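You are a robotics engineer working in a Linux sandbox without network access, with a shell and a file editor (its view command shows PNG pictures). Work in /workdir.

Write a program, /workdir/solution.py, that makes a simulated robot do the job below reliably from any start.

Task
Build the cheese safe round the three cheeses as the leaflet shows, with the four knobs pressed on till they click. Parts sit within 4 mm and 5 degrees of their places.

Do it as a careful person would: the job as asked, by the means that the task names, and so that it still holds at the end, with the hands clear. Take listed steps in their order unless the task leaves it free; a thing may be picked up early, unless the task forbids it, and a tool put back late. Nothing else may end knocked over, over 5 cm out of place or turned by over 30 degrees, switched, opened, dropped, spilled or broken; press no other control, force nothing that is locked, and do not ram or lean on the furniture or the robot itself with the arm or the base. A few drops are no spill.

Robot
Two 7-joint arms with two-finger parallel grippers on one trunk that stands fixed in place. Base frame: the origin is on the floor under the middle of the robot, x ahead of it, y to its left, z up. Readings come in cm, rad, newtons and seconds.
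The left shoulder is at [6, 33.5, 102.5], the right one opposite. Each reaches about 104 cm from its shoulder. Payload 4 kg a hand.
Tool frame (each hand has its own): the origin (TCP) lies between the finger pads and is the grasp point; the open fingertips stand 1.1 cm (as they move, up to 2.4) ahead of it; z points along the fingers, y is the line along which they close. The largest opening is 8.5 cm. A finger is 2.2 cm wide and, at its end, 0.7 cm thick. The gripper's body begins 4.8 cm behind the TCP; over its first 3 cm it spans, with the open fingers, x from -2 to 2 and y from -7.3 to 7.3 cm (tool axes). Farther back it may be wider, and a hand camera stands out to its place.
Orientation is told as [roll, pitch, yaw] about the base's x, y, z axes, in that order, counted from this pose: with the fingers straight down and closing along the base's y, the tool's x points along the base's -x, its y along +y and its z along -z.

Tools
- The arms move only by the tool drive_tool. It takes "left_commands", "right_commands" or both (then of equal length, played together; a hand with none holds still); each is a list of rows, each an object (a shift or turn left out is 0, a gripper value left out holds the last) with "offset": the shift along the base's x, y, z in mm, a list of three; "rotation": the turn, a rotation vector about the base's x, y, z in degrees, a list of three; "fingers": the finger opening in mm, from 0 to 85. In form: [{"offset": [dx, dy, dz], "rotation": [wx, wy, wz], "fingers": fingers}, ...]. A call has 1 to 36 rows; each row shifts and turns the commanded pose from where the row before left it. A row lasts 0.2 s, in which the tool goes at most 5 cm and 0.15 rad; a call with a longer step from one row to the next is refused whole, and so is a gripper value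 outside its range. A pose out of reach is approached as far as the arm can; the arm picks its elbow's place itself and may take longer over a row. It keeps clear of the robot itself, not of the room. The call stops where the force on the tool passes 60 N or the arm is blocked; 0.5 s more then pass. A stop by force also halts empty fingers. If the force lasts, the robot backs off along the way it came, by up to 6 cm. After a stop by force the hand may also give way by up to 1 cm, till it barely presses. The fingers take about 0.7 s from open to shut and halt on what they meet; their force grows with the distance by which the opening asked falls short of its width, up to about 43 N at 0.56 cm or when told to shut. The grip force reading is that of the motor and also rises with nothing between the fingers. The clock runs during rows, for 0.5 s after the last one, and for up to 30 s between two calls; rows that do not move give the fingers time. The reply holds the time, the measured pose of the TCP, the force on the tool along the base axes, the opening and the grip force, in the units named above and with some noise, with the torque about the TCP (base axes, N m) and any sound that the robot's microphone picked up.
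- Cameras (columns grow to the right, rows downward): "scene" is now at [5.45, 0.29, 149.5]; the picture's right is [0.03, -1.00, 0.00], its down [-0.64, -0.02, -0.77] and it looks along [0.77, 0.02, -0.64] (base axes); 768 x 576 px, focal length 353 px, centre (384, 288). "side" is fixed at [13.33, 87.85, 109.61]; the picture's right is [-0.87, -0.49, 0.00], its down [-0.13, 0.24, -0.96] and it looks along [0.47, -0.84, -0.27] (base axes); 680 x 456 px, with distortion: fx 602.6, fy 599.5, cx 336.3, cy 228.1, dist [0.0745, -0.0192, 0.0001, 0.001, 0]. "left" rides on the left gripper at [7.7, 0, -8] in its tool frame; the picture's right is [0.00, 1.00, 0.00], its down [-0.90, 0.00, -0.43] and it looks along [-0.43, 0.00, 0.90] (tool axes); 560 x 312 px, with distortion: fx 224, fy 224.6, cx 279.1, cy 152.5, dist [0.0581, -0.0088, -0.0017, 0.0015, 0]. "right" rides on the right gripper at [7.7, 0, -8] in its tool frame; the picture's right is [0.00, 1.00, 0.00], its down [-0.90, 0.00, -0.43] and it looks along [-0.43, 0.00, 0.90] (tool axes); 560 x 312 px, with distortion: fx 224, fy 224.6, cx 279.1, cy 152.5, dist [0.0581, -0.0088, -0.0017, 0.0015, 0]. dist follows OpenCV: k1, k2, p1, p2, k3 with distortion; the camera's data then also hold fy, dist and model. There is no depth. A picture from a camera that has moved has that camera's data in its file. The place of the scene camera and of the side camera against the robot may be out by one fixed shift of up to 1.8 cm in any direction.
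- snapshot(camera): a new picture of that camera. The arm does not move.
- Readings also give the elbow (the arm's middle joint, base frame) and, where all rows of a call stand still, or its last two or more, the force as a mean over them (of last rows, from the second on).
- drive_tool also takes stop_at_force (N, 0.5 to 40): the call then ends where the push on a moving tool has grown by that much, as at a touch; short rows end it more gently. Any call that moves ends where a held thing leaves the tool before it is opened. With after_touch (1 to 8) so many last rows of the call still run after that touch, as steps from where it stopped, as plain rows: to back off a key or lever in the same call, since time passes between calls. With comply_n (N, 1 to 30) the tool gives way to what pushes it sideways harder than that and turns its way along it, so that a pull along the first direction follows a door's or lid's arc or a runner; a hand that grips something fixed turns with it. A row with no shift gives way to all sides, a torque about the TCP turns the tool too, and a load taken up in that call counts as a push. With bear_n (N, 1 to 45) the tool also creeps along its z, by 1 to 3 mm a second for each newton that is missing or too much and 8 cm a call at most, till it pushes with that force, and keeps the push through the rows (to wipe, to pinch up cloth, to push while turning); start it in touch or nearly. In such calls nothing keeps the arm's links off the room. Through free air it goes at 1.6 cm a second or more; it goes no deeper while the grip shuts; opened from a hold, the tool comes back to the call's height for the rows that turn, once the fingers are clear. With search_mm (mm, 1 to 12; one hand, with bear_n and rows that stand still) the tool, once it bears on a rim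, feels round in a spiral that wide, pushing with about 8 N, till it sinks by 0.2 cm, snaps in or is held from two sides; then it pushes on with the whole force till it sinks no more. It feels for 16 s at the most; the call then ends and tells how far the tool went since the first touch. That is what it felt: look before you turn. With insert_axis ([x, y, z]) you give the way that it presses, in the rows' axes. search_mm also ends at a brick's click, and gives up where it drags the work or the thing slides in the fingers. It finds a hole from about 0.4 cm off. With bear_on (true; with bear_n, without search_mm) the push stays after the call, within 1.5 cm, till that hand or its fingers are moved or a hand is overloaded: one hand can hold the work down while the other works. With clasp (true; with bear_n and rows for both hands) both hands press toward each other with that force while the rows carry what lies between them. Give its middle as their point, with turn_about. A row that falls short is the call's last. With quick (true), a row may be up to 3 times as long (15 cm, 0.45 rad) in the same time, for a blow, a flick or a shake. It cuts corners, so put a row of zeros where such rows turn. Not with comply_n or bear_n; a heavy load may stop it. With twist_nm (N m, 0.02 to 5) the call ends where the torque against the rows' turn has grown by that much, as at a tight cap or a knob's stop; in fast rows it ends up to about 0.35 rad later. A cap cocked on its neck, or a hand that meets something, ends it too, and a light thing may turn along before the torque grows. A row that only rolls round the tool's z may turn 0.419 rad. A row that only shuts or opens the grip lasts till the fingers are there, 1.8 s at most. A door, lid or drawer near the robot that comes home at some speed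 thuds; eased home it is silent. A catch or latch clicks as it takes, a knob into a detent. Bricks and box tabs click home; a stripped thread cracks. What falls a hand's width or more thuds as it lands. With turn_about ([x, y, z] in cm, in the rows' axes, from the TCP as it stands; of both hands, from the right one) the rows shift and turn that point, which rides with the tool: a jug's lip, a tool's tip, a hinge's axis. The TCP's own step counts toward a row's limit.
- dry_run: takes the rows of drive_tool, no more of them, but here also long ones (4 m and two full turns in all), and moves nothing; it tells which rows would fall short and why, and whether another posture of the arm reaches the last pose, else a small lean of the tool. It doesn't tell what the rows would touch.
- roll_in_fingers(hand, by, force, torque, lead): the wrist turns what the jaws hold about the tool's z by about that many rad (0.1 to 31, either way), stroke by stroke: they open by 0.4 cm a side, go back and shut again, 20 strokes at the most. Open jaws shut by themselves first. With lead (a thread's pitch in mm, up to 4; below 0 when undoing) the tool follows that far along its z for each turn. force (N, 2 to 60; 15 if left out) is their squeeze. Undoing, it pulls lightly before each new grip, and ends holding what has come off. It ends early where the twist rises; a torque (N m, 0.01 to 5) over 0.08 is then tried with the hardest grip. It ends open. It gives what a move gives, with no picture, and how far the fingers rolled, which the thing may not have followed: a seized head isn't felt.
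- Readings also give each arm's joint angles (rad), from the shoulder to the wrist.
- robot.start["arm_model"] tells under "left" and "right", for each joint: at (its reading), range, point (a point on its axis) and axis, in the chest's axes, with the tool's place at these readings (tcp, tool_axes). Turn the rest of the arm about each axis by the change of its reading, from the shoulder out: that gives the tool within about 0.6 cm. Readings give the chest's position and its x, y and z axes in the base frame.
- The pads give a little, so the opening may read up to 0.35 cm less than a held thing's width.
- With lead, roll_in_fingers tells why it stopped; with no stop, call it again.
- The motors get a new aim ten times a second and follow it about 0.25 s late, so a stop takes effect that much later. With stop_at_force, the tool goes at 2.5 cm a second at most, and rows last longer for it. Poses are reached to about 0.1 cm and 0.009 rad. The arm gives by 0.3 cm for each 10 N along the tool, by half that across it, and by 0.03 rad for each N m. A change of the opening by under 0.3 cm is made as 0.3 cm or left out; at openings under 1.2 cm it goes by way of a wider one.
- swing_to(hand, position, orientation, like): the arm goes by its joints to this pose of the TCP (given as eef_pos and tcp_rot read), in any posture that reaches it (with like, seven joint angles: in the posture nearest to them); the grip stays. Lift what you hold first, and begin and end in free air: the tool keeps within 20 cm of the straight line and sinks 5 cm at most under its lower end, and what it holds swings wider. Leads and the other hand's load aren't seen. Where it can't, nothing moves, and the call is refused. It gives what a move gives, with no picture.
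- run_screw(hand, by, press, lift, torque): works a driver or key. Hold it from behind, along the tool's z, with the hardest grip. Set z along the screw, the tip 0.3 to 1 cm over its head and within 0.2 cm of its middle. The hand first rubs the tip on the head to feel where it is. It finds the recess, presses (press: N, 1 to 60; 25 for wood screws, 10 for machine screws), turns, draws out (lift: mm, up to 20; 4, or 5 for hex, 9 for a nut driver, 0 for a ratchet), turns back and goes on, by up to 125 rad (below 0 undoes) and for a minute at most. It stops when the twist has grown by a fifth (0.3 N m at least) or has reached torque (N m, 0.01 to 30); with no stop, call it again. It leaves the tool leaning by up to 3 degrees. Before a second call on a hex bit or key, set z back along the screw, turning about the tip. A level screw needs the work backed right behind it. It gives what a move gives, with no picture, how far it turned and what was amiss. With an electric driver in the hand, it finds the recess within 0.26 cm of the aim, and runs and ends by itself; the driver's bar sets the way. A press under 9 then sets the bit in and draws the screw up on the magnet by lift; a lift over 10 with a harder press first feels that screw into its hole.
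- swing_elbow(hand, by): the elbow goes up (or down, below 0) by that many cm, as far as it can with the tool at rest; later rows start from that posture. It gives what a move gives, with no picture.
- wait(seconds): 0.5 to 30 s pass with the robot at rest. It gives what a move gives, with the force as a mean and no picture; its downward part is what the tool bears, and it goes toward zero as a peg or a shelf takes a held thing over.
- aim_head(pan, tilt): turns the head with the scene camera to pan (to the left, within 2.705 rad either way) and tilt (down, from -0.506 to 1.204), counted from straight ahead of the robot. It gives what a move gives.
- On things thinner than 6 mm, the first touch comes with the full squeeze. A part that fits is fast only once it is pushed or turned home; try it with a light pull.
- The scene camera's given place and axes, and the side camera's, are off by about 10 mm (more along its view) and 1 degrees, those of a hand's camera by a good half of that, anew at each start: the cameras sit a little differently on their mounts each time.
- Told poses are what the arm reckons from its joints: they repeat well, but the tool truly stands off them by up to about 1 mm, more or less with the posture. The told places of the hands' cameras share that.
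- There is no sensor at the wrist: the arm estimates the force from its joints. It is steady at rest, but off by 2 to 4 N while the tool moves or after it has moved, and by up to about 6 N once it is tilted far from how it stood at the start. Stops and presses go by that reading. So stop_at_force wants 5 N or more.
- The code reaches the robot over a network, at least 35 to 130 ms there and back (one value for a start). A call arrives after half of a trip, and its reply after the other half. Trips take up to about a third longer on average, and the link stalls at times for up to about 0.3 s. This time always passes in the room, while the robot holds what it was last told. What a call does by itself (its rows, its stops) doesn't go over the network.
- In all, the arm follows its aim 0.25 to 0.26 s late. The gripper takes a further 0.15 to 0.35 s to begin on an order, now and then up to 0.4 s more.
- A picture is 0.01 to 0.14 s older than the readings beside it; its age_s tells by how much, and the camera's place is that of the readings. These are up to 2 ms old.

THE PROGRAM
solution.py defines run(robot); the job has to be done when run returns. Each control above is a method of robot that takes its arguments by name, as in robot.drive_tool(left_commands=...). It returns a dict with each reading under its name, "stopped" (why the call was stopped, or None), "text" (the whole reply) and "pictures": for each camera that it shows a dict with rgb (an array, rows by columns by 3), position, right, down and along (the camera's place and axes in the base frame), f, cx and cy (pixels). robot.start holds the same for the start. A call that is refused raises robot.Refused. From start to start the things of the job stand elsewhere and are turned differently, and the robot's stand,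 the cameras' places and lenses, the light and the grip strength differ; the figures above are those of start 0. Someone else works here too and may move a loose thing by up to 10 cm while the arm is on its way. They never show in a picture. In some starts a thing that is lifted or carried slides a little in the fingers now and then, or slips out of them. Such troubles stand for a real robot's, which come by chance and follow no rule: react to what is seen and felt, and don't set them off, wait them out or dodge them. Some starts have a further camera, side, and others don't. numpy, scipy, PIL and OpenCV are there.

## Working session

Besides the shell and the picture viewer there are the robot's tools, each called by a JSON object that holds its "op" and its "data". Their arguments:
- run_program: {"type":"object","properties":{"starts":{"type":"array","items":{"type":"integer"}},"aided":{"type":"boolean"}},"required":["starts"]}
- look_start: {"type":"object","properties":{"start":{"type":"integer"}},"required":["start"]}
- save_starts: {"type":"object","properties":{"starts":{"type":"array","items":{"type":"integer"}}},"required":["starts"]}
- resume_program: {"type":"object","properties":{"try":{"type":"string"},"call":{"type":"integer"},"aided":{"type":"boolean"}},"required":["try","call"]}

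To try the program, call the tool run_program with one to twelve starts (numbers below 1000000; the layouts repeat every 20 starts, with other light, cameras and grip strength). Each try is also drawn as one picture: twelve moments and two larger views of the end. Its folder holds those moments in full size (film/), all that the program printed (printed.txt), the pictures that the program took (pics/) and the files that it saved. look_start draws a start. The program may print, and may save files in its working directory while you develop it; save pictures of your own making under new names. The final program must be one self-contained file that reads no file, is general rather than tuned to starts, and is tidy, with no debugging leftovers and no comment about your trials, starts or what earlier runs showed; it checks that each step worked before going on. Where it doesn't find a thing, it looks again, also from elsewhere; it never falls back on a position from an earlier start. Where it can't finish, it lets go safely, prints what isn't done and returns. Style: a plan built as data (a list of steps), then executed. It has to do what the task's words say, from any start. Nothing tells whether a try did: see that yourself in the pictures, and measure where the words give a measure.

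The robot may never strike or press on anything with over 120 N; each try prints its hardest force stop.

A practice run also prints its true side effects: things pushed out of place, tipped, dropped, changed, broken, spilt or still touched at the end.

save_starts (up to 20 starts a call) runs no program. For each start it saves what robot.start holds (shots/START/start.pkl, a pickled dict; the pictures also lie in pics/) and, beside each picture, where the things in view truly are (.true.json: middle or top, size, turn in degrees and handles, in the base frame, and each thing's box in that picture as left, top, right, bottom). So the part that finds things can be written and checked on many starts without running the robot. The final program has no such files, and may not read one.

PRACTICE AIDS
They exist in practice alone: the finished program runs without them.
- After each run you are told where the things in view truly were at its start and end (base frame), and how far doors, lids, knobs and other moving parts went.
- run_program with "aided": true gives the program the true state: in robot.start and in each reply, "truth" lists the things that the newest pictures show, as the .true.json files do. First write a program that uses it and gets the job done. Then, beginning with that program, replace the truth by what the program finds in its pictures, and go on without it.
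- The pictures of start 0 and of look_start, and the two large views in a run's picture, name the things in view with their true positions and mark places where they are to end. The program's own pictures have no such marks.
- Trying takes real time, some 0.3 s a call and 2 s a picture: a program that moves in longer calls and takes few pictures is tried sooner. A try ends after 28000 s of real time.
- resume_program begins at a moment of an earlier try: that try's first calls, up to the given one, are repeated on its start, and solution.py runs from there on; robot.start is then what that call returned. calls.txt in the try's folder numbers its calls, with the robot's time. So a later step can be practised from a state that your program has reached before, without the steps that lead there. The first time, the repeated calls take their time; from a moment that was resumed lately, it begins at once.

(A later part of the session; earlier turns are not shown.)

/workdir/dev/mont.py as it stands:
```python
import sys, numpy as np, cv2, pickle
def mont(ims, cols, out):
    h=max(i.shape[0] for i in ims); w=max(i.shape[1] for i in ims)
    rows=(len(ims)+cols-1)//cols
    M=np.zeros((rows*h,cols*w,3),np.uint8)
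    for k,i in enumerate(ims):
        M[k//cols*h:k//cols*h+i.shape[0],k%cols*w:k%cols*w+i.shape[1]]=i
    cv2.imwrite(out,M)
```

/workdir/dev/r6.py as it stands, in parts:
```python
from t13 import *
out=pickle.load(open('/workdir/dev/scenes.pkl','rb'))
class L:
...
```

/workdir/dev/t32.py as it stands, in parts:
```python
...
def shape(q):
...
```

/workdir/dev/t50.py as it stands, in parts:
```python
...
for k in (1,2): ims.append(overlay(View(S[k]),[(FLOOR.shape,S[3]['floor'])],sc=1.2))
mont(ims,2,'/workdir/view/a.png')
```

{"op": "run_program", "data": {"starts": [608,619,620,621,622,623,624,625,626,627,628,629]}}

```text
start 608: the program ran to its end; ended at 1321 s after 902 calls; force stops 0; side effects: none; picture: runs/064_start608/film.png
truly, at the start (base frame, cm): cheese safe floor middle [57.3, 4.9, 75.3], turned -84.0 degrees; grooved post middle [50.8, -19.8, 81.4], turned -101.0 degrees; grooved post middle [49.8, -24.9, 81.4], turned -11.0 degrees; grooved post middle [48.7, -30.0, 81.4], turned -101.0 degrees; grooved post middle [47.7, -35.1, 81.4], turned -11.0 degrees; gauze panel middle [55.2, -28.6, 79.3], turned -101.0 degrees; gauze panel middle [59.2, -29.4, 79.3], turned -101.0 degrees; gauze panel middle [63.1, -30.2, 79.3], turned -101.0 degrees; sliding gauze door middle [67.3, -31.0, 81.1], turned -101.0 degrees; small camembert middle [49.1, 44.5, 75.7], turned -15.0 degrees; blue cheese wedge middle [47.1, 36.9, 76.0], turned -15.0 degrees; waxed gouda block middle [45.3, 30.3, 75.7], turned -15.0 degrees; cheese safe roof middle [62.4, 33.4, 76.5], turned -105.0 degrees; brass knob middle [44.7, -18.6, 75.4], turned -101.0 degrees; brass knob middle [43.7, -23.7, 75.4], turned -101.0 degrees; brass knob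 middle [42.7, -28.8, 75.4], turned -101.0 degrees
truly, at the end (base frame, cm): cheese safe floor middle [53.5, 4.6, 75.3], turned -84.0 degrees; grooved post middle [59.8, 12.6, 82.0], turned 6.0 degrees; grooved post middle [45.5, 11.0, 81.9], turned 96.0 degrees; grooved post middle [61.4, -1.8, 81.9], turned -83.0 degrees; grooved post middle [47.1, -3.3, 82.0], turned -174.0 degrees; gauze panel middle [52.6, 11.8, 81.5], turned -174.0 degrees; gauze panel middle [60.5, 5.4, 81.5], turned -84.0 degrees; gauze panel middle [54.3, -2.6, 81.5], turned -174.0 degrees; sliding gauze door middle [46.3, 3.9, 83.3], turned -84.0 degrees; small camembert middle [55.6, 7.8, 77.9], turned -8.0 degrees; blue cheese wedge middle [56.2, 1.6, 78.2], turned 6.0 degrees; waxed gouda block middle [50.1, 4.2, 77.9], turned -84.0 degrees; cheese safe roof middle [53.5, 4.7, 88.7], turned -84.0 degrees; brass knob middle [60.4, 13.3, 88.9], turned -35.0 degrees; brass knob middle [62.1, -2.3, 88.9], turned -96.0 degrees; brass knob middle [44.9, 11.6, 88.9], turned -96.0 degrees
The cheese safe is built.

start 619: the program ran to its end; ended at 1288 s after 894 calls; force stops 0; side effects: none; picture: runs/064_start619/film.png
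truly, at the start (base frame, cm): cheese safe floor middle [63.8, -0.4, 75.3], turned -88.0 degrees; grooved post middle [55.0, -22.5, 81.4], turned -90.0 degrees; grooved post middle [55.0, -27.7, 81.4], turned 0.0 degrees; grooved post middle [55.0, -32.9, 81.4], turned -90.0 degrees; grooved post middle [55.0, -38.1, 81.4], turned 0.0 degrees; gauze panel middle [61.1, -30.3, 79.3], turned -90.0 degrees; gauze panel middle [65.1, -30.3, 79.3], turned -90.0 degrees; gauze panel middle [69.1, -30.3, 79.3], turned -90.0 degrees; sliding gauze door middle [73.4, -30.3, 81.1], turned -90.0 degrees; small camembert middle [51.3, 38.6, 75.7], turned 1.0 degrees; blue cheese wedge middle [51.4, 30.8, 76.0], turned 1.0 degrees; waxed gouda block middle [51.5, 23.9, 75.7], turned 1.0 degrees; cheese safe roof middle [67.1, 31.5, 76.5], turned -89.0 degrees; brass knob middle [48.8, -22.6, 75.4], turned -90.0 degrees; brass knob middle [48.8, -27.8, 75.4], turned -90.0 degrees; brass knob middle [48.8, -33.0, 75.4], turned -90.0 degrees
truly, at the end (base frame, cm): cheese safe floor middle [57.8, -0.5, 75.3], turned -88.0 degrees; grooved post middle [64.8, 7.0, 81.9], turned 2.0 degrees; grooved post middle [50.4, 6.5, 81.9], turned 92.0 degrees; grooved post middle [65.2, -7.5, 81.9], turned -88.0 degrees; grooved post middle [50.8, -7.9, 81.9], turned -178.0 degrees; gauze panel middle [57.6, 6.7, 81.5], turned -179.0 degrees; gauze panel middle [65.1, -0.3, 81.5], turned -88.0 degrees; gauze panel middle [58.0, -7.7, 81.5], turned -178.0 degrees; sliding gauze door middle [50.6, -0.7, 83.3], turned -88.0 degrees; small camembert middle [60.1, 2.5, 77.9], turned 3.0 degrees; blue cheese wedge middle [60.3, -3.7, 78.2], turned 2.0 degrees; waxed gouda block middle [54.4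, -0.6, 77.9], turned -88.0 degrees; cheese safe roof middle [57.8, -0.5, 88.7], turned -88.0 degrees; brass knob middle [65.4, 7.6, 88.9], turned -178.0 degrees; brass knob middle [65.8, -8.0, 88.9], turned -88.0 degrees; brass knob middle [49.8, 7.1, 88.9], turned -148.0 degrees
The cheese safe is built.

start 620: the program ran to its end; ended at 1279 s after 915 calls; force stops 0; side effects: none; picture: runs/064_start620/film.png
truly, at the start (base frame, cm): cheese safe floor middle [67.4, 3.0, 75.3], turned -104.0 degrees; grooved post middle [58.7, -20.6, 81.4], turned -92.0 degrees; grooved post middle [58.5, -25.8, 81.4], turned -2.0 degrees; grooved post middle [58.3, -31.0, 81.4], turned -92.0 degrees; grooved post middle [58.2, -36.2, 81.4], turned -2.0 degrees; gauze panel middle [64.5, -28.6, 79.3], turned -92.0 degrees; gauze panel middle [68.5, -28.7, 79.3], turned -92.0 degrees; gauze panel middle [72.5, -28.8, 79.3], turned -92.0 degrees; sliding gauze door middle [76.8, -29.0, 81.1], turned -92.0 degrees; small camembert middle [57.2, 48.2, 75.7], turned -12.0 degrees; blue cheese wedge middle [55.6, 40.5, 76.0], turned -12.0 degrees; waxed gouda block middle [54.2, 33.8, 75.7], turned -12.0 degrees; cheese safe roof middle [71.1, 37.8, 76.5], turned -102.0 degrees; brass knob middle [52.5, -20.4, 75.4], turned -92.0 degrees; brass knob middle [52.3, -25.6, 75.4], turned -92.0 degrees; brass knob middle [52.1, -30.8, 75.4], turned -92.0 degrees
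truly, at the end (base frame, cm): cheese safe floor middle [58.0, 5.4, 75.3], turned -104.0 degrees; grooved post middle [63.3, -3.3, 81.9], turned -104.0 degrees; grooved post middle [66.8, 10.7, 81.9], turned -15.0 degrees; grooved post middle [52.9, 14.2, 81.9], turned 76.0 degrees; grooved post middle [49.3, 0.3, 81.9], turned 166.0 degrees; gauze panel middle [59.8, 12.4, 81.5], turned -14.0 degrees; gauze panel middle [65.1, 3.7, 81.5], turned -104.0 degrees; gauze panel middle [56.3, -1.5, 81.5], turned -14.0 degrees; sliding gauze door middle [51.2, 7.2, 83.3], turned -104.0 degrees; small camembert middle [61.2, 7.6, 77.9], turned -26.0 degrees; blue cheese wedge middle [59.5, 1.6, 78.2], turned -14.0 degrees; waxed gouda block middle [54.7, 6.2, 77.9], turned -104.0 degrees; cheese safe roof middle [58.1, 5.4, 88.7], turned -104.0 degrees; brass knob middle [67.5, 11.1, 88.9], turned -177.0 degrees; brass knob middle [63.7, -4.0, 88.9], turned -106.0 degrees; brass knob middle [48.6, -0.2, 88.9], turned -46.0 degrees
The cheese safe is built.

start 621: the program ran to its end; ended at 1233 s after 849 calls; force stops 0; side effects: none; picture: runs/064_start621/film.png
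truly, at the start (base frame, cm): cheese safe floor middle [53.8, 2.2, 75.3], turned -65.0 degrees; grooved post middle [44.3, -24.8, 81.4], turned -91.0 degrees; grooved post middle [44.3, -30.0, 81.4], turned -1.0 degrees; grooved post middle [44.2, -35.2, 81.4], turned -91.0 degrees; grooved post middle [44.2, -40.4, 81.4], turned -1.0 degrees; gauze panel middle [50.4, -32.7, 79.3], turned -91.0 degrees; gauze panel middle [54.4, -32.7, 79.3], turned -91.0 degrees; gauze panel middle [58.4, -32.7, 79.3], turned -91.0 degrees; sliding gauze door middle [62.7, -32.8, 81.1], turned -91.0 degrees; small camembert middle [42.5, 41.6, 75.7], turned -4.0 degrees; blue cheese wedge middle [42.0, 33.8, 76.0], turned -4.0 degrees; waxed gouda block middle [41.5, 26.9, 75.7], turned -4.0 degrees; cheese safe roof middle [57.7, 33.3, 76.5], turned -94.0 degrees; brass knob middle [38.1, -24.7, 75.4], turned -91.0 degrees; brass knob middle [38.1, -29.9, 75.4], turned -91.0 degrees; brass knob middle [38.0, -35.1, 75.4], turned -91.0 degrees
truly, at the end (base frame, cm): cheese safe floor middle [52.4, 1.6, 75.3], turned -65.0 degrees; grooved post middle [55.9, 11.1, 81.9], turned 25.0 degrees; grooved post middle [61.9, -1.9, 81.9], turned -65.0 degrees; grooved post middle [48.9, -8.0, 81.9], turned -155.0 degrees; grooved post middle [42.8, 5.1, 81.9], turned 115.0 degrees; gauze panel middle [59.0, 4.6, 81.5], turned -65.0 degrees; gauze panel middle [49.3, 8.2, 81.5], turned -155.0 degrees; gauze panel middle [55.5, -4.9, 81.5], turned -155.0 degrees; sliding gauze door middle [45.8, -1.5, 83.3], turned -65.0 degrees; small camembert middle [53.3, 5.1, 77.9], turned -8.0 degrees; blue cheese wedge middle [56.0, -0.5, 78.2], turned 26.0 degrees; waxed gouda block middle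 [49.3, 0.1, 77.9], turned -65.0 degrees; cheese safe roof middle [52.4, 1.6, 88.7], turned -65.0 degrees; brass knob middle [56.2, 11.9, 88.9], turned -126.0 degrees; brass knob middle [62.7, -2.2, 88.9], turned -96.0 degrees; brass knob middle [42.0, 5.4, 88.9], turned -126.0 degrees
The cheese safe is built.

start 622: the program ran to its end; ended at 1257 s after 901 calls; force stops 0; side effects: none; picture: runs/064_start622/film.png
truly, at the start (base frame, cm): cheese safe floor middle [62.1, 5.4, 75.3], turned -89.0 degrees; grooved post middle [55.3, -21.0, 81.4], turned -90.0 degrees; grooved post middle [55.3, -26.2, 81.4], turned 0.0 degrees; grooved post middle [55.2, -31.4, 81.4], turned -90.0 degrees; grooved post middle [55.2, -36.6, 81.4], turned 0.0 degrees; gauze panel middle [61.3, -28.8, 79.3], turned -90.0 degrees; gauze panel middle [65.3, -28.8, 79.3], turned -90.0 degrees; gauze panel middle [69.3, -28.9, 79.3], turned -90.0 degrees; sliding gauze door middle [73.6, -28.9, 81.1], turned -90.0 degrees; small camembert middle [48.8, 42.6, 75.7], turned 15.0 degrees; blue cheese wedge middle [50.8, 35.1, 76.0], turned 15.0 degrees; waxed gouda block middle [52.5, 28.4, 75.7], turned 15.0 degrees; cheese safe roof middle [65.8, 39.5, 76.5], turned -75.0 degrees; brass knob middle [49.1, -21.0, 75.4], turned -90.0 degrees; brass knob middle [49.0, -26.2, 75.4], turned -90.0 degrees; brass knob middle [49.0, -31.4, 75.4], turned -90.0 degrees
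truly, at the end (base frame, cm): cheese safe floor middle [51.4, 5.0, 75.3], turned -89.0 degrees; grooved post middle [58.5, 12.4, 81.9], turned 2.0 degrees; grooved post middle [44.1, 12.1, 81.9], turned 91.0 degrees; grooved post middle [58.8, -2.1, 81.9], turned -89.0 degrees; grooved post middle [44.4, -2.3, 81.9], turned -179.0 degrees; gauze panel middle [51.3, 12.2, 81.5], turned -179.0 degrees; gauze panel middle [58.6, 5.1, 81.5], turned -89.0 degrees; gauze panel middle [51.6, -2.2, 81.5], turned -179.0 degrees; sliding gauze door middle [44.3, 4.9, 83.3], turned -89.0 degrees; small camembert middle [53.8, 7.9, 77.9], turned 15.0 degrees; blue cheese wedge middle [53.9, 1.7, 78.2], turned 1.0 degrees; waxed gouda block middle [48.1, 5.0, 77.9], turned -89.0 degrees; cheese safe roof middle [51.4, 5.0, 88.7], turned -89.0 degrees; brass knob middle [59.1, 13.0, 88.9], turned -150.0 degrees; brass knob middle [59.4, -2.7, 88.9], turned -88.0 degrees; brass knob middle [43.5, 12.7, 88.9], turned -149.0 degrees
The cheese safe is built.

start 623: the program ran to its end; ended at 1287 s after 902 calls; force stops 0; side effects: none; picture: runs/064_start623/film.png
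truly, at the start (base frame, cm): cheese safe floor middle [52.3, -6.6, 75.3], turned -86.0 degrees; grooved post middle [44.6, -28.3, 81.4], turned -79.0 degrees; grooved post middle [45.6, -33.4, 81.4], turned 11.0 degrees; grooved post middle [46.5, -38.6, 81.4], turned -79.0 degrees; grooved post middle [47.5, -43.7, 81.4], turned 11.0 degrees; gauze panel middle [52.0, -34.9, 79.3], turned -79.0 degrees; gauze panel middle [56.0, -34.1, 79.3], turned -79.0 degrees; gauze panel middle [59.9, -33.4, 79.3], turned -79.0 degrees; sliding gauze door middle [64.1, -32.6, 81.1], turned -79.0 degrees; small camembert middle [40.4, 35.5, 75.7], turned -7.0 degrees; blue cheese wedge middle [39.5, 27.7, 76.0], turned -7.0 degrees; waxed gouda block middle [38.7, 20.9, 75.7], turned -7.0 degrees; cheese safe roof middle [55.1, 26.4, 76.5], turned -97.0 degrees; brass knob middle [38.5, -29.5, 75.4], turned -79.0 degrees; brass knob middle [39.5, -34.6, 75.4], turned -79.0 degrees; brass knob middle [40.4, -39.7, 75.4], turned -79.0 degrees
truly, at the end (base frame, cm): cheese safe floor middle [52.3, -6.6, 75.3], turned -86.0 degrees; grooved post middle [60.0, -13.2, 81.9], turned -85.0 degrees; grooved post middle [58.9, 1.2, 81.9], turned 4.0 degrees; grooved post middle [45.7, -14.3, 82.0], turned -176.0 degrees; grooved post middle [44.6, 0.1, 81.9], turned 95.0 degrees; gauze panel middle [52.9, -13.8, 81.5], turned 4.0 degrees; gauze panel middle [51.8, 0.7, 81.5], turned 4.0 degrees; gauze panel middle [59.5, -6.0, 81.5], turned -85.0 degrees; sliding gauze door middle [45.2, -7.1, 83.3], turned -86.0 degrees; small camembert middle [54.4, -3.6, 77.9], turned -2.0 degrees; blue cheese wedge middle [55.0, -9.9, 78.2], turned 4.0 degrees; waxed gouda block middle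 [48.9, -6.9, 77.9], turned -86.0 degrees; cheese safe roof middle [52.3, -6.6, 88.7], turned -86.0 degrees; brass knob middle [59.5, 1.8, 88.9], turned -75.0 degrees; brass knob middle [60.7, -13.8, 88.9], turned -73.0 degrees; brass knob middle [43.9, 0.6, 88.9], turned -134.0 degrees
The cheese safe is built.

start 624: the program ran to its end; ended at 1265 s after 912 calls; force stops 0; side effects: none; picture: runs/064_start624/film.png
truly, at the start (base frame, cm): cheese safe floor middle [68.9, -6.2, 75.3], turned -88.0 degrees; grooved post middle [59.1, -27.3, 81.4], turned -97.0 degrees; grooved post middle [58.5, -32.5, 81.4], turned -7.0 degrees; grooved post middle [57.9, -37.6, 81.4], turned -97.0 degrees; grooved post middle [57.3, -42.8, 81.4], turned -7.0 degrees; gauze panel middle [64.2, -35.8, 79.3], turned -97.0 degrees; gauze panel middle [68.2, -36.2, 79.3], turned -97.0 degrees; gauze panel middle [72.2, -36.7, 79.3], turned -97.0 degrees; sliding gauze door middle [76.4, -37.2, 81.1], turned -97.0 degrees; small camembert middle [58.0, 35.5, 75.7], turned -19.0 degrees; blue cheese wedge middle [55.5, 28.1, 76.0], turned -19.0 degrees; waxed gouda block middle [53.3, 21.5, 75.7], turned -19.0 degrees; cheese safe roof middle [70.5, 23.5, 76.5], turned -109.0 degrees; brass knob middle [52.9, -26.6, 75.4], turned -97.0 degrees; brass knob middle [52.3, -31.8, 75.4], turned -97.0 degrees; brass knob middle [51.7, -36.9, 75.4], turned -97.0 degrees
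truly, at the end (base frame, cm): cheese safe floor middle [59.9, -6.2, 75.3], turned -89.0 degrees; grooved post middle [67.0, 1.2, 81.9], turned 1.0 degrees; grooved post middle [52.6, 0.8, 81.9], turned 91.0 degrees; grooved post middle [67.3, -13.3, 81.9], turned -89.0 degrees; grooved post middle [52.9, -13.6, 81.9], turned -179.0 degrees; gauze panel middle [59.8, 0.9, 81.5], turned -179.0 degrees; gauze panel middle [67.1, -6.0, 81.5], turned -89.0 degrees; gauze panel middle [60.1, -13.5, 81.5], turned -179.0 degrees; sliding gauze door middle [52.7, -6.4, 83.3], turned -89.0 degrees; small camembert middle [62.3, -3.3, 77.9], turned -17.0 degrees; blue cheese wedge middle [62.4, -9.5, 78.2], turned 1.0 degrees; waxed gouda block middle [56.4, -6.2, 77.9], turned -89.0 degrees; cheese safe roof middle [59.9, -6.2, 88.7], turned -89.0 degrees; brass knob middle [67.5, 1.8, 88.9], turned -97.0 degrees; brass knob middle [67.9, -13.8, 88.9], turned -96.0 degrees; brass knob middle [51.9, 1.4, 88.9], turned -156.0 degrees
The cheese safe is built.

start 625: the program ran to its end; ended at 1302 s after 886 calls; force stops 0; side effects: none; picture: runs/064_start625/film.png
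truly, at the start (base frame, cm): cheese safe floor middle [48.5, -1.0, 75.3], turned -94.0 degrees; grooved post middle [39.1, -23.7, 81.4], turned -80.0 degrees; grooved post middle [40.0, -28.8, 81.4], turned 10.0 degrees; grooved post middle [40.9, -33.9, 81.4], turned -80.0 degrees; grooved post middle [41.8, -39.0, 81.4], turned 10.0 degrees; gauze panel middle [46.5, -30.3, 79.3], turned -80.0 degrees; gauze panel middle [50.4, -29.6, 79.3], turned -80.0 degrees; gauze panel middle [54.3, -28.9, 79.3], turned -80.0 degrees; sliding gauze door middle [58.6, -28.2, 81.1], turned -80.0 degrees; small camembert middle [35.4, 39.6, 75.7], turned -10.0 degrees; blue cheese wedge middle [34.0, 31.9, 76.0], turned -10.0 degrees; waxed gouda block middle [32.8, 25.1, 75.7], turned -10.0 degrees; cheese safe roof middle [49.6, 29.7, 76.5], turned -100.0 degrees; brass knob middle [33.0, -24.7, 75.4], turned -80.0 degrees; brass knob middle [33.9, -29.8, 75.4], turned -80.0 degrees; brass knob middle [34.8, -35.0, 75.4], turned -80.0 degrees
truly, at the end (base frame, cm): cheese safe floor middle [48.5, -1.0, 75.3], turned -94.0 degrees; grooved post middle [55.1, -8.7, 81.9], turned -94.0 degrees; grooved post middle [56.2, 5.6, 81.9], turned -5.0 degrees; grooved post middle [40.8, -7.6, 81.9], turned 175.0 degrees; grooved post middle [41.9, 6.7, 81.9], turned 85.0 degrees; gauze panel middle [47.9, -8.2, 81.5], turned -4.0 degrees; gauze panel middle [55.6, -1.6, 81.5], turned -94.0 degrees; gauze panel middle [49.1, 6.2, 81.5], turned -4.0 degrees; sliding gauze door middle [41.3, -0.5, 83.3], turned -95.0 degrees; small camembert middle [51.1, 1.6, 77.9], turned -14.0 degrees; blue cheese wedge middle [50.6, -4.6, 78.2], turned -4.0 degrees; waxed gouda block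 middle [45.1, -0.8, 77.9], turned -94.0 degrees; cheese safe roof middle [48.5, -1.0, 88.7], turned -94.0 degrees; brass knob middle [40.1, -8.2, 88.9], turned -84.0 degrees; brass knob middle [41.3, 7.4, 88.9], turned -22.0 degrees; brass knob middle [56.9, 6.2, 88.9], turned -24.0 degrees
The cheese safe is built.

start 626: the program ran to its end; ended at 1274 s after 904 calls; force stops 0; side effects: none; picture: runs/064_start626/film.png
truly, at the start (base frame, cm): cheese safe floor middle [52.8, -7.8, 75.3], turned -82.0 degrees; grooved post middle [44.0, -37.8, 81.4], turned -72.0 degrees; grooved post middle [45.6, -42.8, 81.4], turned 18.0 degrees; grooved post middle [47.2, -47.7, 81.4], turned -72.0 degrees; grooved post middle [48.8, -52.7, 81.4], turned 18.0 degrees; gauze panel middle [52.2, -43.4, 79.3], turned -72.0 degrees; gauze panel middle [56.0, -42.2, 79.3], turned -72.0 degrees; gauze panel middle [59.8, -40.9, 79.3], turned -72.0 degrees; sliding gauze door middle [63.9, -39.6, 81.1], turned -72.0 degrees; small camembert middle [41.9, 27.9, 75.7], turned -3.0 degrees; blue cheese wedge middle [41.5, 20.1, 76.0], turned -3.0 degrees; waxed gouda block middle [41.1, 13.2, 75.7], turned -3.0 degrees; cheese safe roof middle [57.2, 19.7, 76.5], turned -93.0 degrees; brass knob middle [38.1, -39.7, 75.4], turned -72.0 degrees; brass knob middle [39.7, -44.7, 75.4], turned -72.0 degrees; brass knob middle [41.3, -49.6, 75.4], turned -72.0 degrees
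truly, at the end (base frame, cm): cheese safe floor middle [52.8, -7.8, 75.3], turned -82.0 degrees; grooved post middle [60.9, -14.0, 81.9], turned -82.0 degrees; grooved post middle [59.0, 0.3, 81.9], turned 8.0 degrees; grooved post middle [46.6, -15.9, 81.9], turned -172.0 degrees; grooved post middle [44.7, -1.6, 81.9], turned 98.0 degrees; gauze panel middle [60.0, -6.7, 81.5], turned -82.0 degrees; gauze panel middle [51.9, -0.7, 81.5], turned 8.0 degrees; gauze panel middle [53.8, -15.0, 81.5], turned -172.0 degrees; sliding gauze door middle [45.7, -8.8, 83.3], turned -82.0 degrees; small camembert middle [54.7, -4.7, 77.9], turned 5.0 degrees; blue cheese wedge middle [55.6, -11.0, 78.2], turned 8.0 degrees; waxed gouda block middle [49.4, -8.5, 77.9], turned -82.0 degrees; cheese safe roof middle [52.8, -7.8, 88.7], turned -82.0 degrees; brass knob middle [44.0, -1.1, 88.9], turned -3.0 degrees; brass knob middle [59.5, 1.0, 88.9], turned -63.0 degrees; brass knob middle [61.6, -14.5, 88.9], turned -65.0 degrees
The cheese safe is built.

start 627: the program ran to its end; ended at 1235 s after 890 calls; force stops 0; side effects: none; picture: runs/064_start627/film.png
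truly, at the start (base frame, cm): cheese safe floor middle [58.5, -4.9, 75.3], turned -105.0 degrees; grooved post middle [48.0, -31.1, 81.4], turned -68.0 degrees; grooved post middle [50.0, -35.9, 81.4], turned 22.0 degrees; grooved post middle [51.9, -40.8, 81.4], turned -68.0 degrees; grooved post middle [53.8, -45.6, 81.4], turned 22.0 degrees; gauze panel middle [56.6, -36.1, 79.3], turned -68.0 degrees; gauze panel middle [60.3, -34.6, 79.3], turned -68.0 degrees; gauze panel middle [64.0, -33.1, 79.3], turned -68.0 degrees; sliding gauze door middle [68.0, -31.6, 81.1], turned -68.0 degrees; small camembert middle [44.0, 33.3, 75.7], turned 4.0 degrees; blue cheese wedge middle [44.5, 25.6, 76.0], turned 4.0 degrees; waxed gouda block middle [45.0, 18.7, 75.7], turned 4.0 degrees; cheese safe roof middle [60.2, 27.0, 76.5], turned -86.0 degrees; brass knob middle [42.3, -33.4, 75.4], turned -68.0 degrees; brass knob middle [44.2, -38.2, 75.4], turned -68.0 degrees; brass knob middle [46.1, -43.1, 75.4], turned -68.0 degrees
truly, at the end (base frame, cm): cheese safe floor middle [58.6, -4.9, 75.3], turned -105.0 degrees; grooved post middle [67.4, 0.2, 81.9], turned -15.0 degrees; grooved post middle [53.5, 4.0, 81.9], turned 74.0 degrees; grooved post middle [63.7, -13.7, 81.9], turned -105.0 degrees; grooved post middle [49.8, -9.9, 81.9], turned 165.0 degrees; gauze panel middle [65.5, -6.7, 81.5], turned -105.0 degrees; gauze panel middle [60.4, 2.1, 81.5], turned -15.0 degrees; gauze panel middle [56.7, -11.7, 81.5], turned -15.0 degrees; sliding gauze door middle [51.7, -3.0, 83.3], turned -105.0 degrees; small camembert middle [61.7, -2.8, 77.9], turned 18.0 degrees; blue cheese wedge middle [60.0, -8.9, 78.2], turned -15.0 degrees; waxed gouda block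 middle [55.4, -4.1, 77.9], turned -106.0 degrees; cheese safe roof middle [58.6, -4.9, 88.7], turned -105.0 degrees; brass knob middle [53.1, 4.7, 88.9], turned -23.0 degrees; brass knob middle [68.1, 0.6, 88.9], turned -52.0 degrees; brass knob middle [49.0, -10.3, 88.9], turned 97.0 degrees
The cheese safe is built.

start 628: the program ran to its end; ended at 1328 s after 920 calls; force stops 0; side effects: none; picture: runs/064_start628/film.png
truly, at the start (base frame, cm): cheese safe floor middle [57.3, 4.9, 75.3], turned -84.0 degrees; grooved post middle [50.8, -19.8, 81.4], turned -101.0 degrees; grooved post middle [49.8, -24.9, 81.4], turned -11.0 degrees; grooved post middle [48.7, -30.0, 81.4], turned -101.0 degrees; grooved post middle [47.7, -35.1, 81.4], turned -11.0 degrees; gauze panel middle [55.2, -28.6, 79.3], turned -101.0 degrees; gauze panel middle [59.2, -29.4, 79.3], turned -101.0 degrees; gauze panel middle [63.1, -30.2, 79.3], turned -101.0 degrees; sliding gauze door middle [67.3, -31.0, 81.1], turned -101.0 degrees; small camembert middle [49.1, 44.5, 75.7], turned -15.0 degrees; blue cheese wedge middle [47.1, 36.9, 76.0], turned -15.0 degrees; waxed gouda block middle [45.3, 30.3, 75.7], turned -15.0 degrees; cheese safe roof middle [62.4, 33.4, 76.5], turned -105.0 degrees; brass knob middle [44.7, -18.6, 75.4], turned -101.0 degrees; brass knob middle [43.7, -23.7, 75.4], turned -101.0 degrees; brass knob middle [42.7, -28.8, 75.4], turned -101.0 degrees
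truly, at the end (base frame, cm): cheese safe floor middle [53.0, 4.4, 75.3], turned -84.0 degrees; grooved post middle [59.4, 12.3, 81.9], turned 6.0 degrees; grooved post middle [45.1, 10.7, 81.9], turned 96.0 degrees; grooved post middle [61.0, -2.0, 81.9], turned -84.0 degrees; grooved post middle [46.7, -3.6, 81.9], turned -174.0 degrees; gauze panel middle [52.2, 11.5, 81.5], turned -174.0 degrees; gauze panel middle [60.2, 5.1, 81.5], turned -84.0 degrees; gauze panel middle [53.9, -2.8, 81.5], turned -174.0 degrees; sliding gauze door middle [45.9, 3.5, 83.3], turned -84.0 degrees; small camembert middle [55.1, 7.3, 77.9], turned -8.0 degrees; blue cheese wedge middle [55.8, 1.1, 78.2], turned 6.0 degrees; waxed gouda block middle [49.6, 4.0, 77.9], turned -84.0 degrees; cheese safe roof middle [53.1, 4.4, 88.7], turned -84.0 degrees; brass knob middle [60.0, 12.9, 88.9], turned -35.0 degrees; brass knob middle [61.7, -2.6, 88.9], turned -96.0 degrees; brass knob middle [44.4, 11.3, 88.9], turned -95.0 degrees
The cheese safe is built.

start 629: the program ran to its end; ended at 1267 s after 912 calls; force stops 0; side effects: none; picture: runs/064_start629/film.png
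truly, at the start (base frame, cm): cheese safe floor middle [53.9, -5.0, 75.3], turned -91.0 degrees; grooved post middle [45.0, -29.6, 81.4], turned -97.0 degrees; grooved post middle [44.4, -34.7, 81.4], turned -7.0 degrees; grooved post middle [43.8, -39.9, 81.4], turned -97.0 degrees; grooved post middle [43.2, -45.1, 81.4], turned -7.0 degrees; gauze panel middle [50.2, -38.0, 79.3], turned -97.0 degrees; gauze panel middle [54.1, -38.5, 79.3], turned -97.0 degrees; gauze panel middle [58.1, -39.0, 79.3], turned -97.0 degrees; sliding gauze door middle [62.4, -39.5, 81.1], turned -97.0 degrees; small camembert middle [42.2, 36.2, 75.7], turned -10.0 degrees; blue cheese wedge middle [40.8, 28.5, 76.0], turned -10.0 degrees; waxed gouda block middle [39.6, 21.7, 75.7], turned -10.0 degrees; cheese safe roof middle [56.4, 26.2, 76.5], turned -100.0 degrees; brass knob middle [38.9, -28.8, 75.4], turned -97.0 degrees; brass knob middle [38.3, -34.0, 75.4], turned -97.0 degrees; brass knob middle [37.7, -39.2, 75.4], turned -97.0 degrees
truly, at the end (base frame, cm): cheese safe floor middle [53.9, -5.0, 75.3], turned -91.0 degrees; grooved post middle [61.3, 2.0, 82.0], turned -1.0 degrees; grooved post middle [46.9, 2.3, 81.9], turned 89.0 degrees; grooved post middle [60.9, -12.4, 81.9], turned -91.0 degrees; grooved post middle [46.5, -12.0, 82.0], turned 179.0 degrees; gauze panel middle [54.1, 2.1, 81.5], turned 179.0 degrees; gauze panel middle [61.1, -5.2, 81.5], turned -91.0 degrees; gauze panel middle [53.7, -12.2, 81.5], turned 179.0 degrees; sliding gauze door middle [46.8, -4.9, 83.3], turned -91.0 degrees; small camembert middle [56.4, -2.3, 77.9], turned -11.0 degrees; blue cheese wedge middle [56.2, -8.6, 78.2], turned -1.0 degrees; waxed gouda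 block middle [50.5, -5.0, 77.9], turned -91.0 degrees; cheese safe roof middle [53.9, -5.1, 88.7], turned -91.0 degrees; brass knob middle [61.9, 2.6, 88.9], turned -99.0 degrees; brass knob middle [61.5, -13.0, 88.9], turned -99.0 degrees; brass knob middle [46.3, 2.9, 88.9], turned -159.0 degrees
The cheese safe is built.
```

```bash
cd /workdir; ls runs/064_start619 runs/064_start619/film | head -40; head -5 runs/064_start619/calls.txt | cut -c1-250; for d in runs/064_*; do echo $d $(grep -ci "snap\b\|click" $d/calls.txt) $(grep -ci "thud" $d/calls.txt) $(grep -ci "held thing" $d/calls.txt); done
```

```text
runs/064_start619:
calls.txt
film
film.png
pics
printed.txt
solution.py

runs/064_start619/film:
00_0s.png
01_46s.png
02_84s.png
03_135s.png
04_212s.png
05_294s.png
06_451s.png
07_589s.png
08_728s.png
09_902s.png
10_1056s.png
11_1288s.png
1 7.2 s swing_to
2 8.0 s drive_tool
3 15.2 s swing_to
4 16.0 s drive_tool
5 17.1 s aim_head
runs/064_start608 0 0 0
runs/064_start619 0 0 0
runs/064_start620 0 0 0
runs/064_start621 0 0 0
runs/064_start622 0 0 0
runs/064_start623 0 0 0
runs/064_start624 0 0 0
runs/064_start625 0 0 0
runs/064_start626 0 0 0
runs/064_start627 0 0 0
runs/064_start628 0 0 0
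runs/064_start629 0 0 0
```

View /workdir/runs/064_start628/film.png

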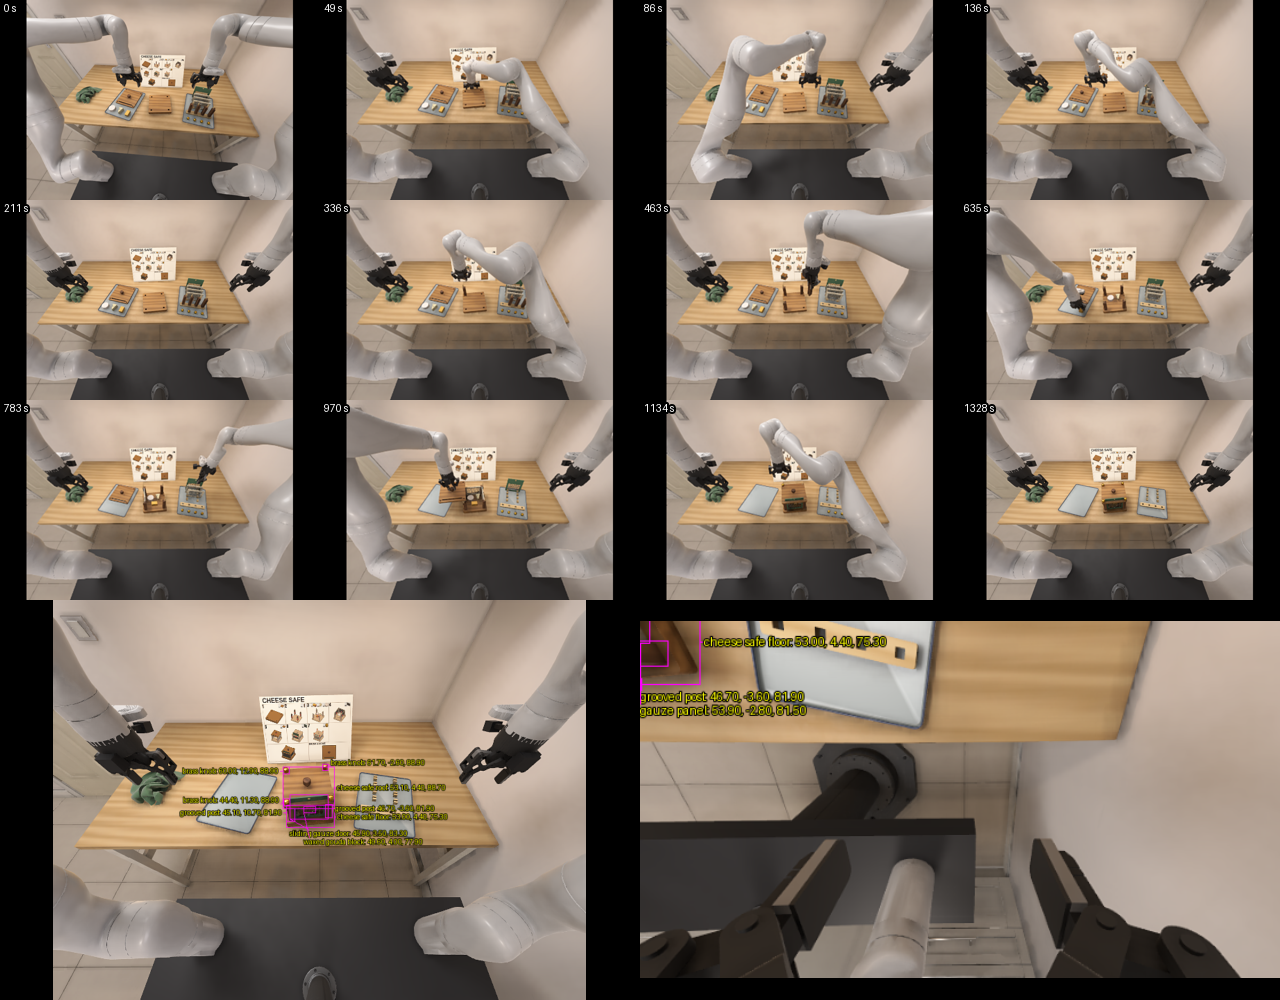

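```bash
cd /workdir; cat > dev/chk.py <<'E'
import numpy as np,sys
# start: floor x y yaw | camembert x y | wedge x y yaw | gouda x y yaw | roof x y yaw | door x y yaw
D="""608 53.5 4.6 -84 55.6 7.8 56.2 1.6 6 50.1 4.2 -84 53.5 4.7 -84 46.3 3.9 -84
619 57.8 -0.5 -88 60.1 2.5 60.3 -3.7 2 54.4 -0.6 -88 57.8 -0.5 -88 50.6 -0.7 -88
620 58.0 5.4 -104 61.2 7.6 59.5 1.6 -14 54.7 6.2 -104 58.1 5.4 -104 51.2 7.2 -104
621 52.4 1.6 -65 53.3 5.1 56.0 -0.5 26 49.3 0.1 -65 52.4 1.6 -65 45.8 -1.5 -65
622 51.4 5.0 -89 53.8 7.9 53.9 1.7 1 48.1 5.0 -89 51.4 5.0 -89 44.3 4.9 -89
623 52.3 -6.6 -86 54.4 -3.6 55.0 -9.9 4 48.9 -6.9 -86 52.3 -6.6 -86 45.2 -7.1 -86
624 59.9 -6.2 -89 62.3 -3.3 62.4 -9.5 1 56.4 -6.2 -89 59.9 -6.2 -89 52.7 -6.4 -89
625 48.5 -1.0 -94 51.1 1.6 50.6 -4.6 -4 45.1 -0.8 -94 48.5 -1.0 -94 41.3 -0.5 -95
626 52.8 -7.8 -82 54.7 -4.7 55.6 -11.0 8 49.4 -8.5 -82 52.8 -7.8 -82 45.7 -8.8 -82
627 58.6 -4.9 -105 61.7 -2.8 60.0 -8.9 -15 55.4 -4.1 -106 58.6 -4.9 -105 51.7 -3.0 -105
628 53.0 4.4 -84 55.1 7.3 55.8 1.1 6 49.6 4.0 -84 53.1 4.4 -84 45.9 3.5 -84
629 53.9 -5.0 -91 56.4 -2.3 56.2 -8.6 -1 50.5 -5.0 -91 53.9 -5.1 -91 46.8 -4.9 -91"""
if len(sys.argv)>1: D=open(sys.argv[1]).read().strip()
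for l in D.split('\n'):
    s,fx,fy,fa,cx,cy,wx,wy,wa,gx,gy,ga,rx,ry,ra,dx,dy,da=map(float,l.split())
    a=np.radians(fa+90); R=np.array([[np.cos(a),np.sin(a)],[-np.sin(a),np.cos(a)]])
    e=lambda x,y,w:10*np.linalg.norm(R@(x-fx,y-fy)-w)
    print(int(s),'mm off: cam %.1f wedge %.1f gouda %.1f roof %.1f door %.1f'%(e(cx,cy,(2.4,2.8)),e(wx,wy,(2.4,-3.4)),e(gx,gy,(-3.4,0)),e(rx,ry,(0,0)),e(dx,dy,(-7.2,0))),'| deg',wa-fa-90,ga-fa,ra-fa,da-fa)
E
python3 dev/chk.py; python3 - <<'E'
import glob,cv2,sys
sys.path.insert(0,'/workdir/dev')
from mont import mont
ims=[]
for d in sorted(glob.glob('/workdir/runs/064_*')):
    im=cv2.imread(sorted(glob.glob(d+'/film/*.png'))[-1]); h,w=im.shape[:2]
    c=im[int(h*.33):int(h*.66),int(w*.33):int(w*.72)]; c=cv2.resize(c,(450,286),interpolation=cv2.INTER_CUBIC); cv2.putText(c,d[-3:],(5,18),0,.6,(0,0,255),2); ims.append(c)
    print(d,len(glob.glob(d+'/pics/*.png')))
mont(ims,4,'/workdir/view/a.png')
E
```

```text
608 mm off: cam 1.6 wedge 1.4 gouda 0.5 roof 1.0 door 0.7 | deg 0.0 0.0 0.0 0.0
619 mm off: cam 1.2 wedge 1.2 gouda 0.2 roof 0.0 door 0.5 | deg 0.0 0.0 0.0 0.0
620 mm off: cam 2.0 wedge 0.8 gouda 0.2 roof 1.0 door 2.0 | deg 0.0 0.0 0.0 0.0
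621 mm off: cam 1.1 wedge 0.3 gouda 0.7 roof 0.0 door 0.9 | deg 1.0 0.0 0.0 0.0
622 mm off: cam 0.8 wedge 0.7 gouda 1.2 roof 0.0 door 1.0 | deg 0.0 0.0 0.0 0.0
623 mm off: cam 1.1 wedge 1.0 gouda 0.6 roof 0.0 door 0.8 | deg 0.0 0.0 0.0 0.0
624 mm off: cam 0.8 wedge 0.7 gouda 1.2 roof 0.0 door 0.7 | deg 0.0 0.0 0.0 0.0
625 mm off: cam 0.3 wedge 0.7 gouda 0.4 roof 0.0 door 0.2 | deg 0.0 0.0 0.0 -1.0
626 mm off: cam 0.9 wedge 1.7 gouda 2.3 roof 0.0 door 0.3 | deg 0.0 0.0 0.0 0.0
627 mm off: cam 0.6 wedge 1.0 gouda 1.2 roof 0.0 door 0.7 | deg 0.0 -1.0 0.0 0.0
628 mm off: cam 1.4 wedge 1.8 gouda 0.5 roof 1.0 door 1.6 | deg 0.0 0.0 0.0 0.0
629 mm off: cam 0.8 wedge 1.6 gouda 0.6 roof 1.0 door 1.0 | deg 0.0 0.0 0.0 0.0
/workdir/runs/064_start608 129
/workdir/runs/064_start619 132
/workdir/runs/064_start620 133
/workdir/runs/064_start621 127
/workdir/runs/064_start622 134
/workdir/runs/064_start623 131
/workdir/runs/064_start624 133
/workdir/runs/064_start625 132
/workdir/runs/064_start626 126
/workdir/runs/064_start627 127
/workdir/runs/064_start628 133
/workdir/runs/064_start629 132
```

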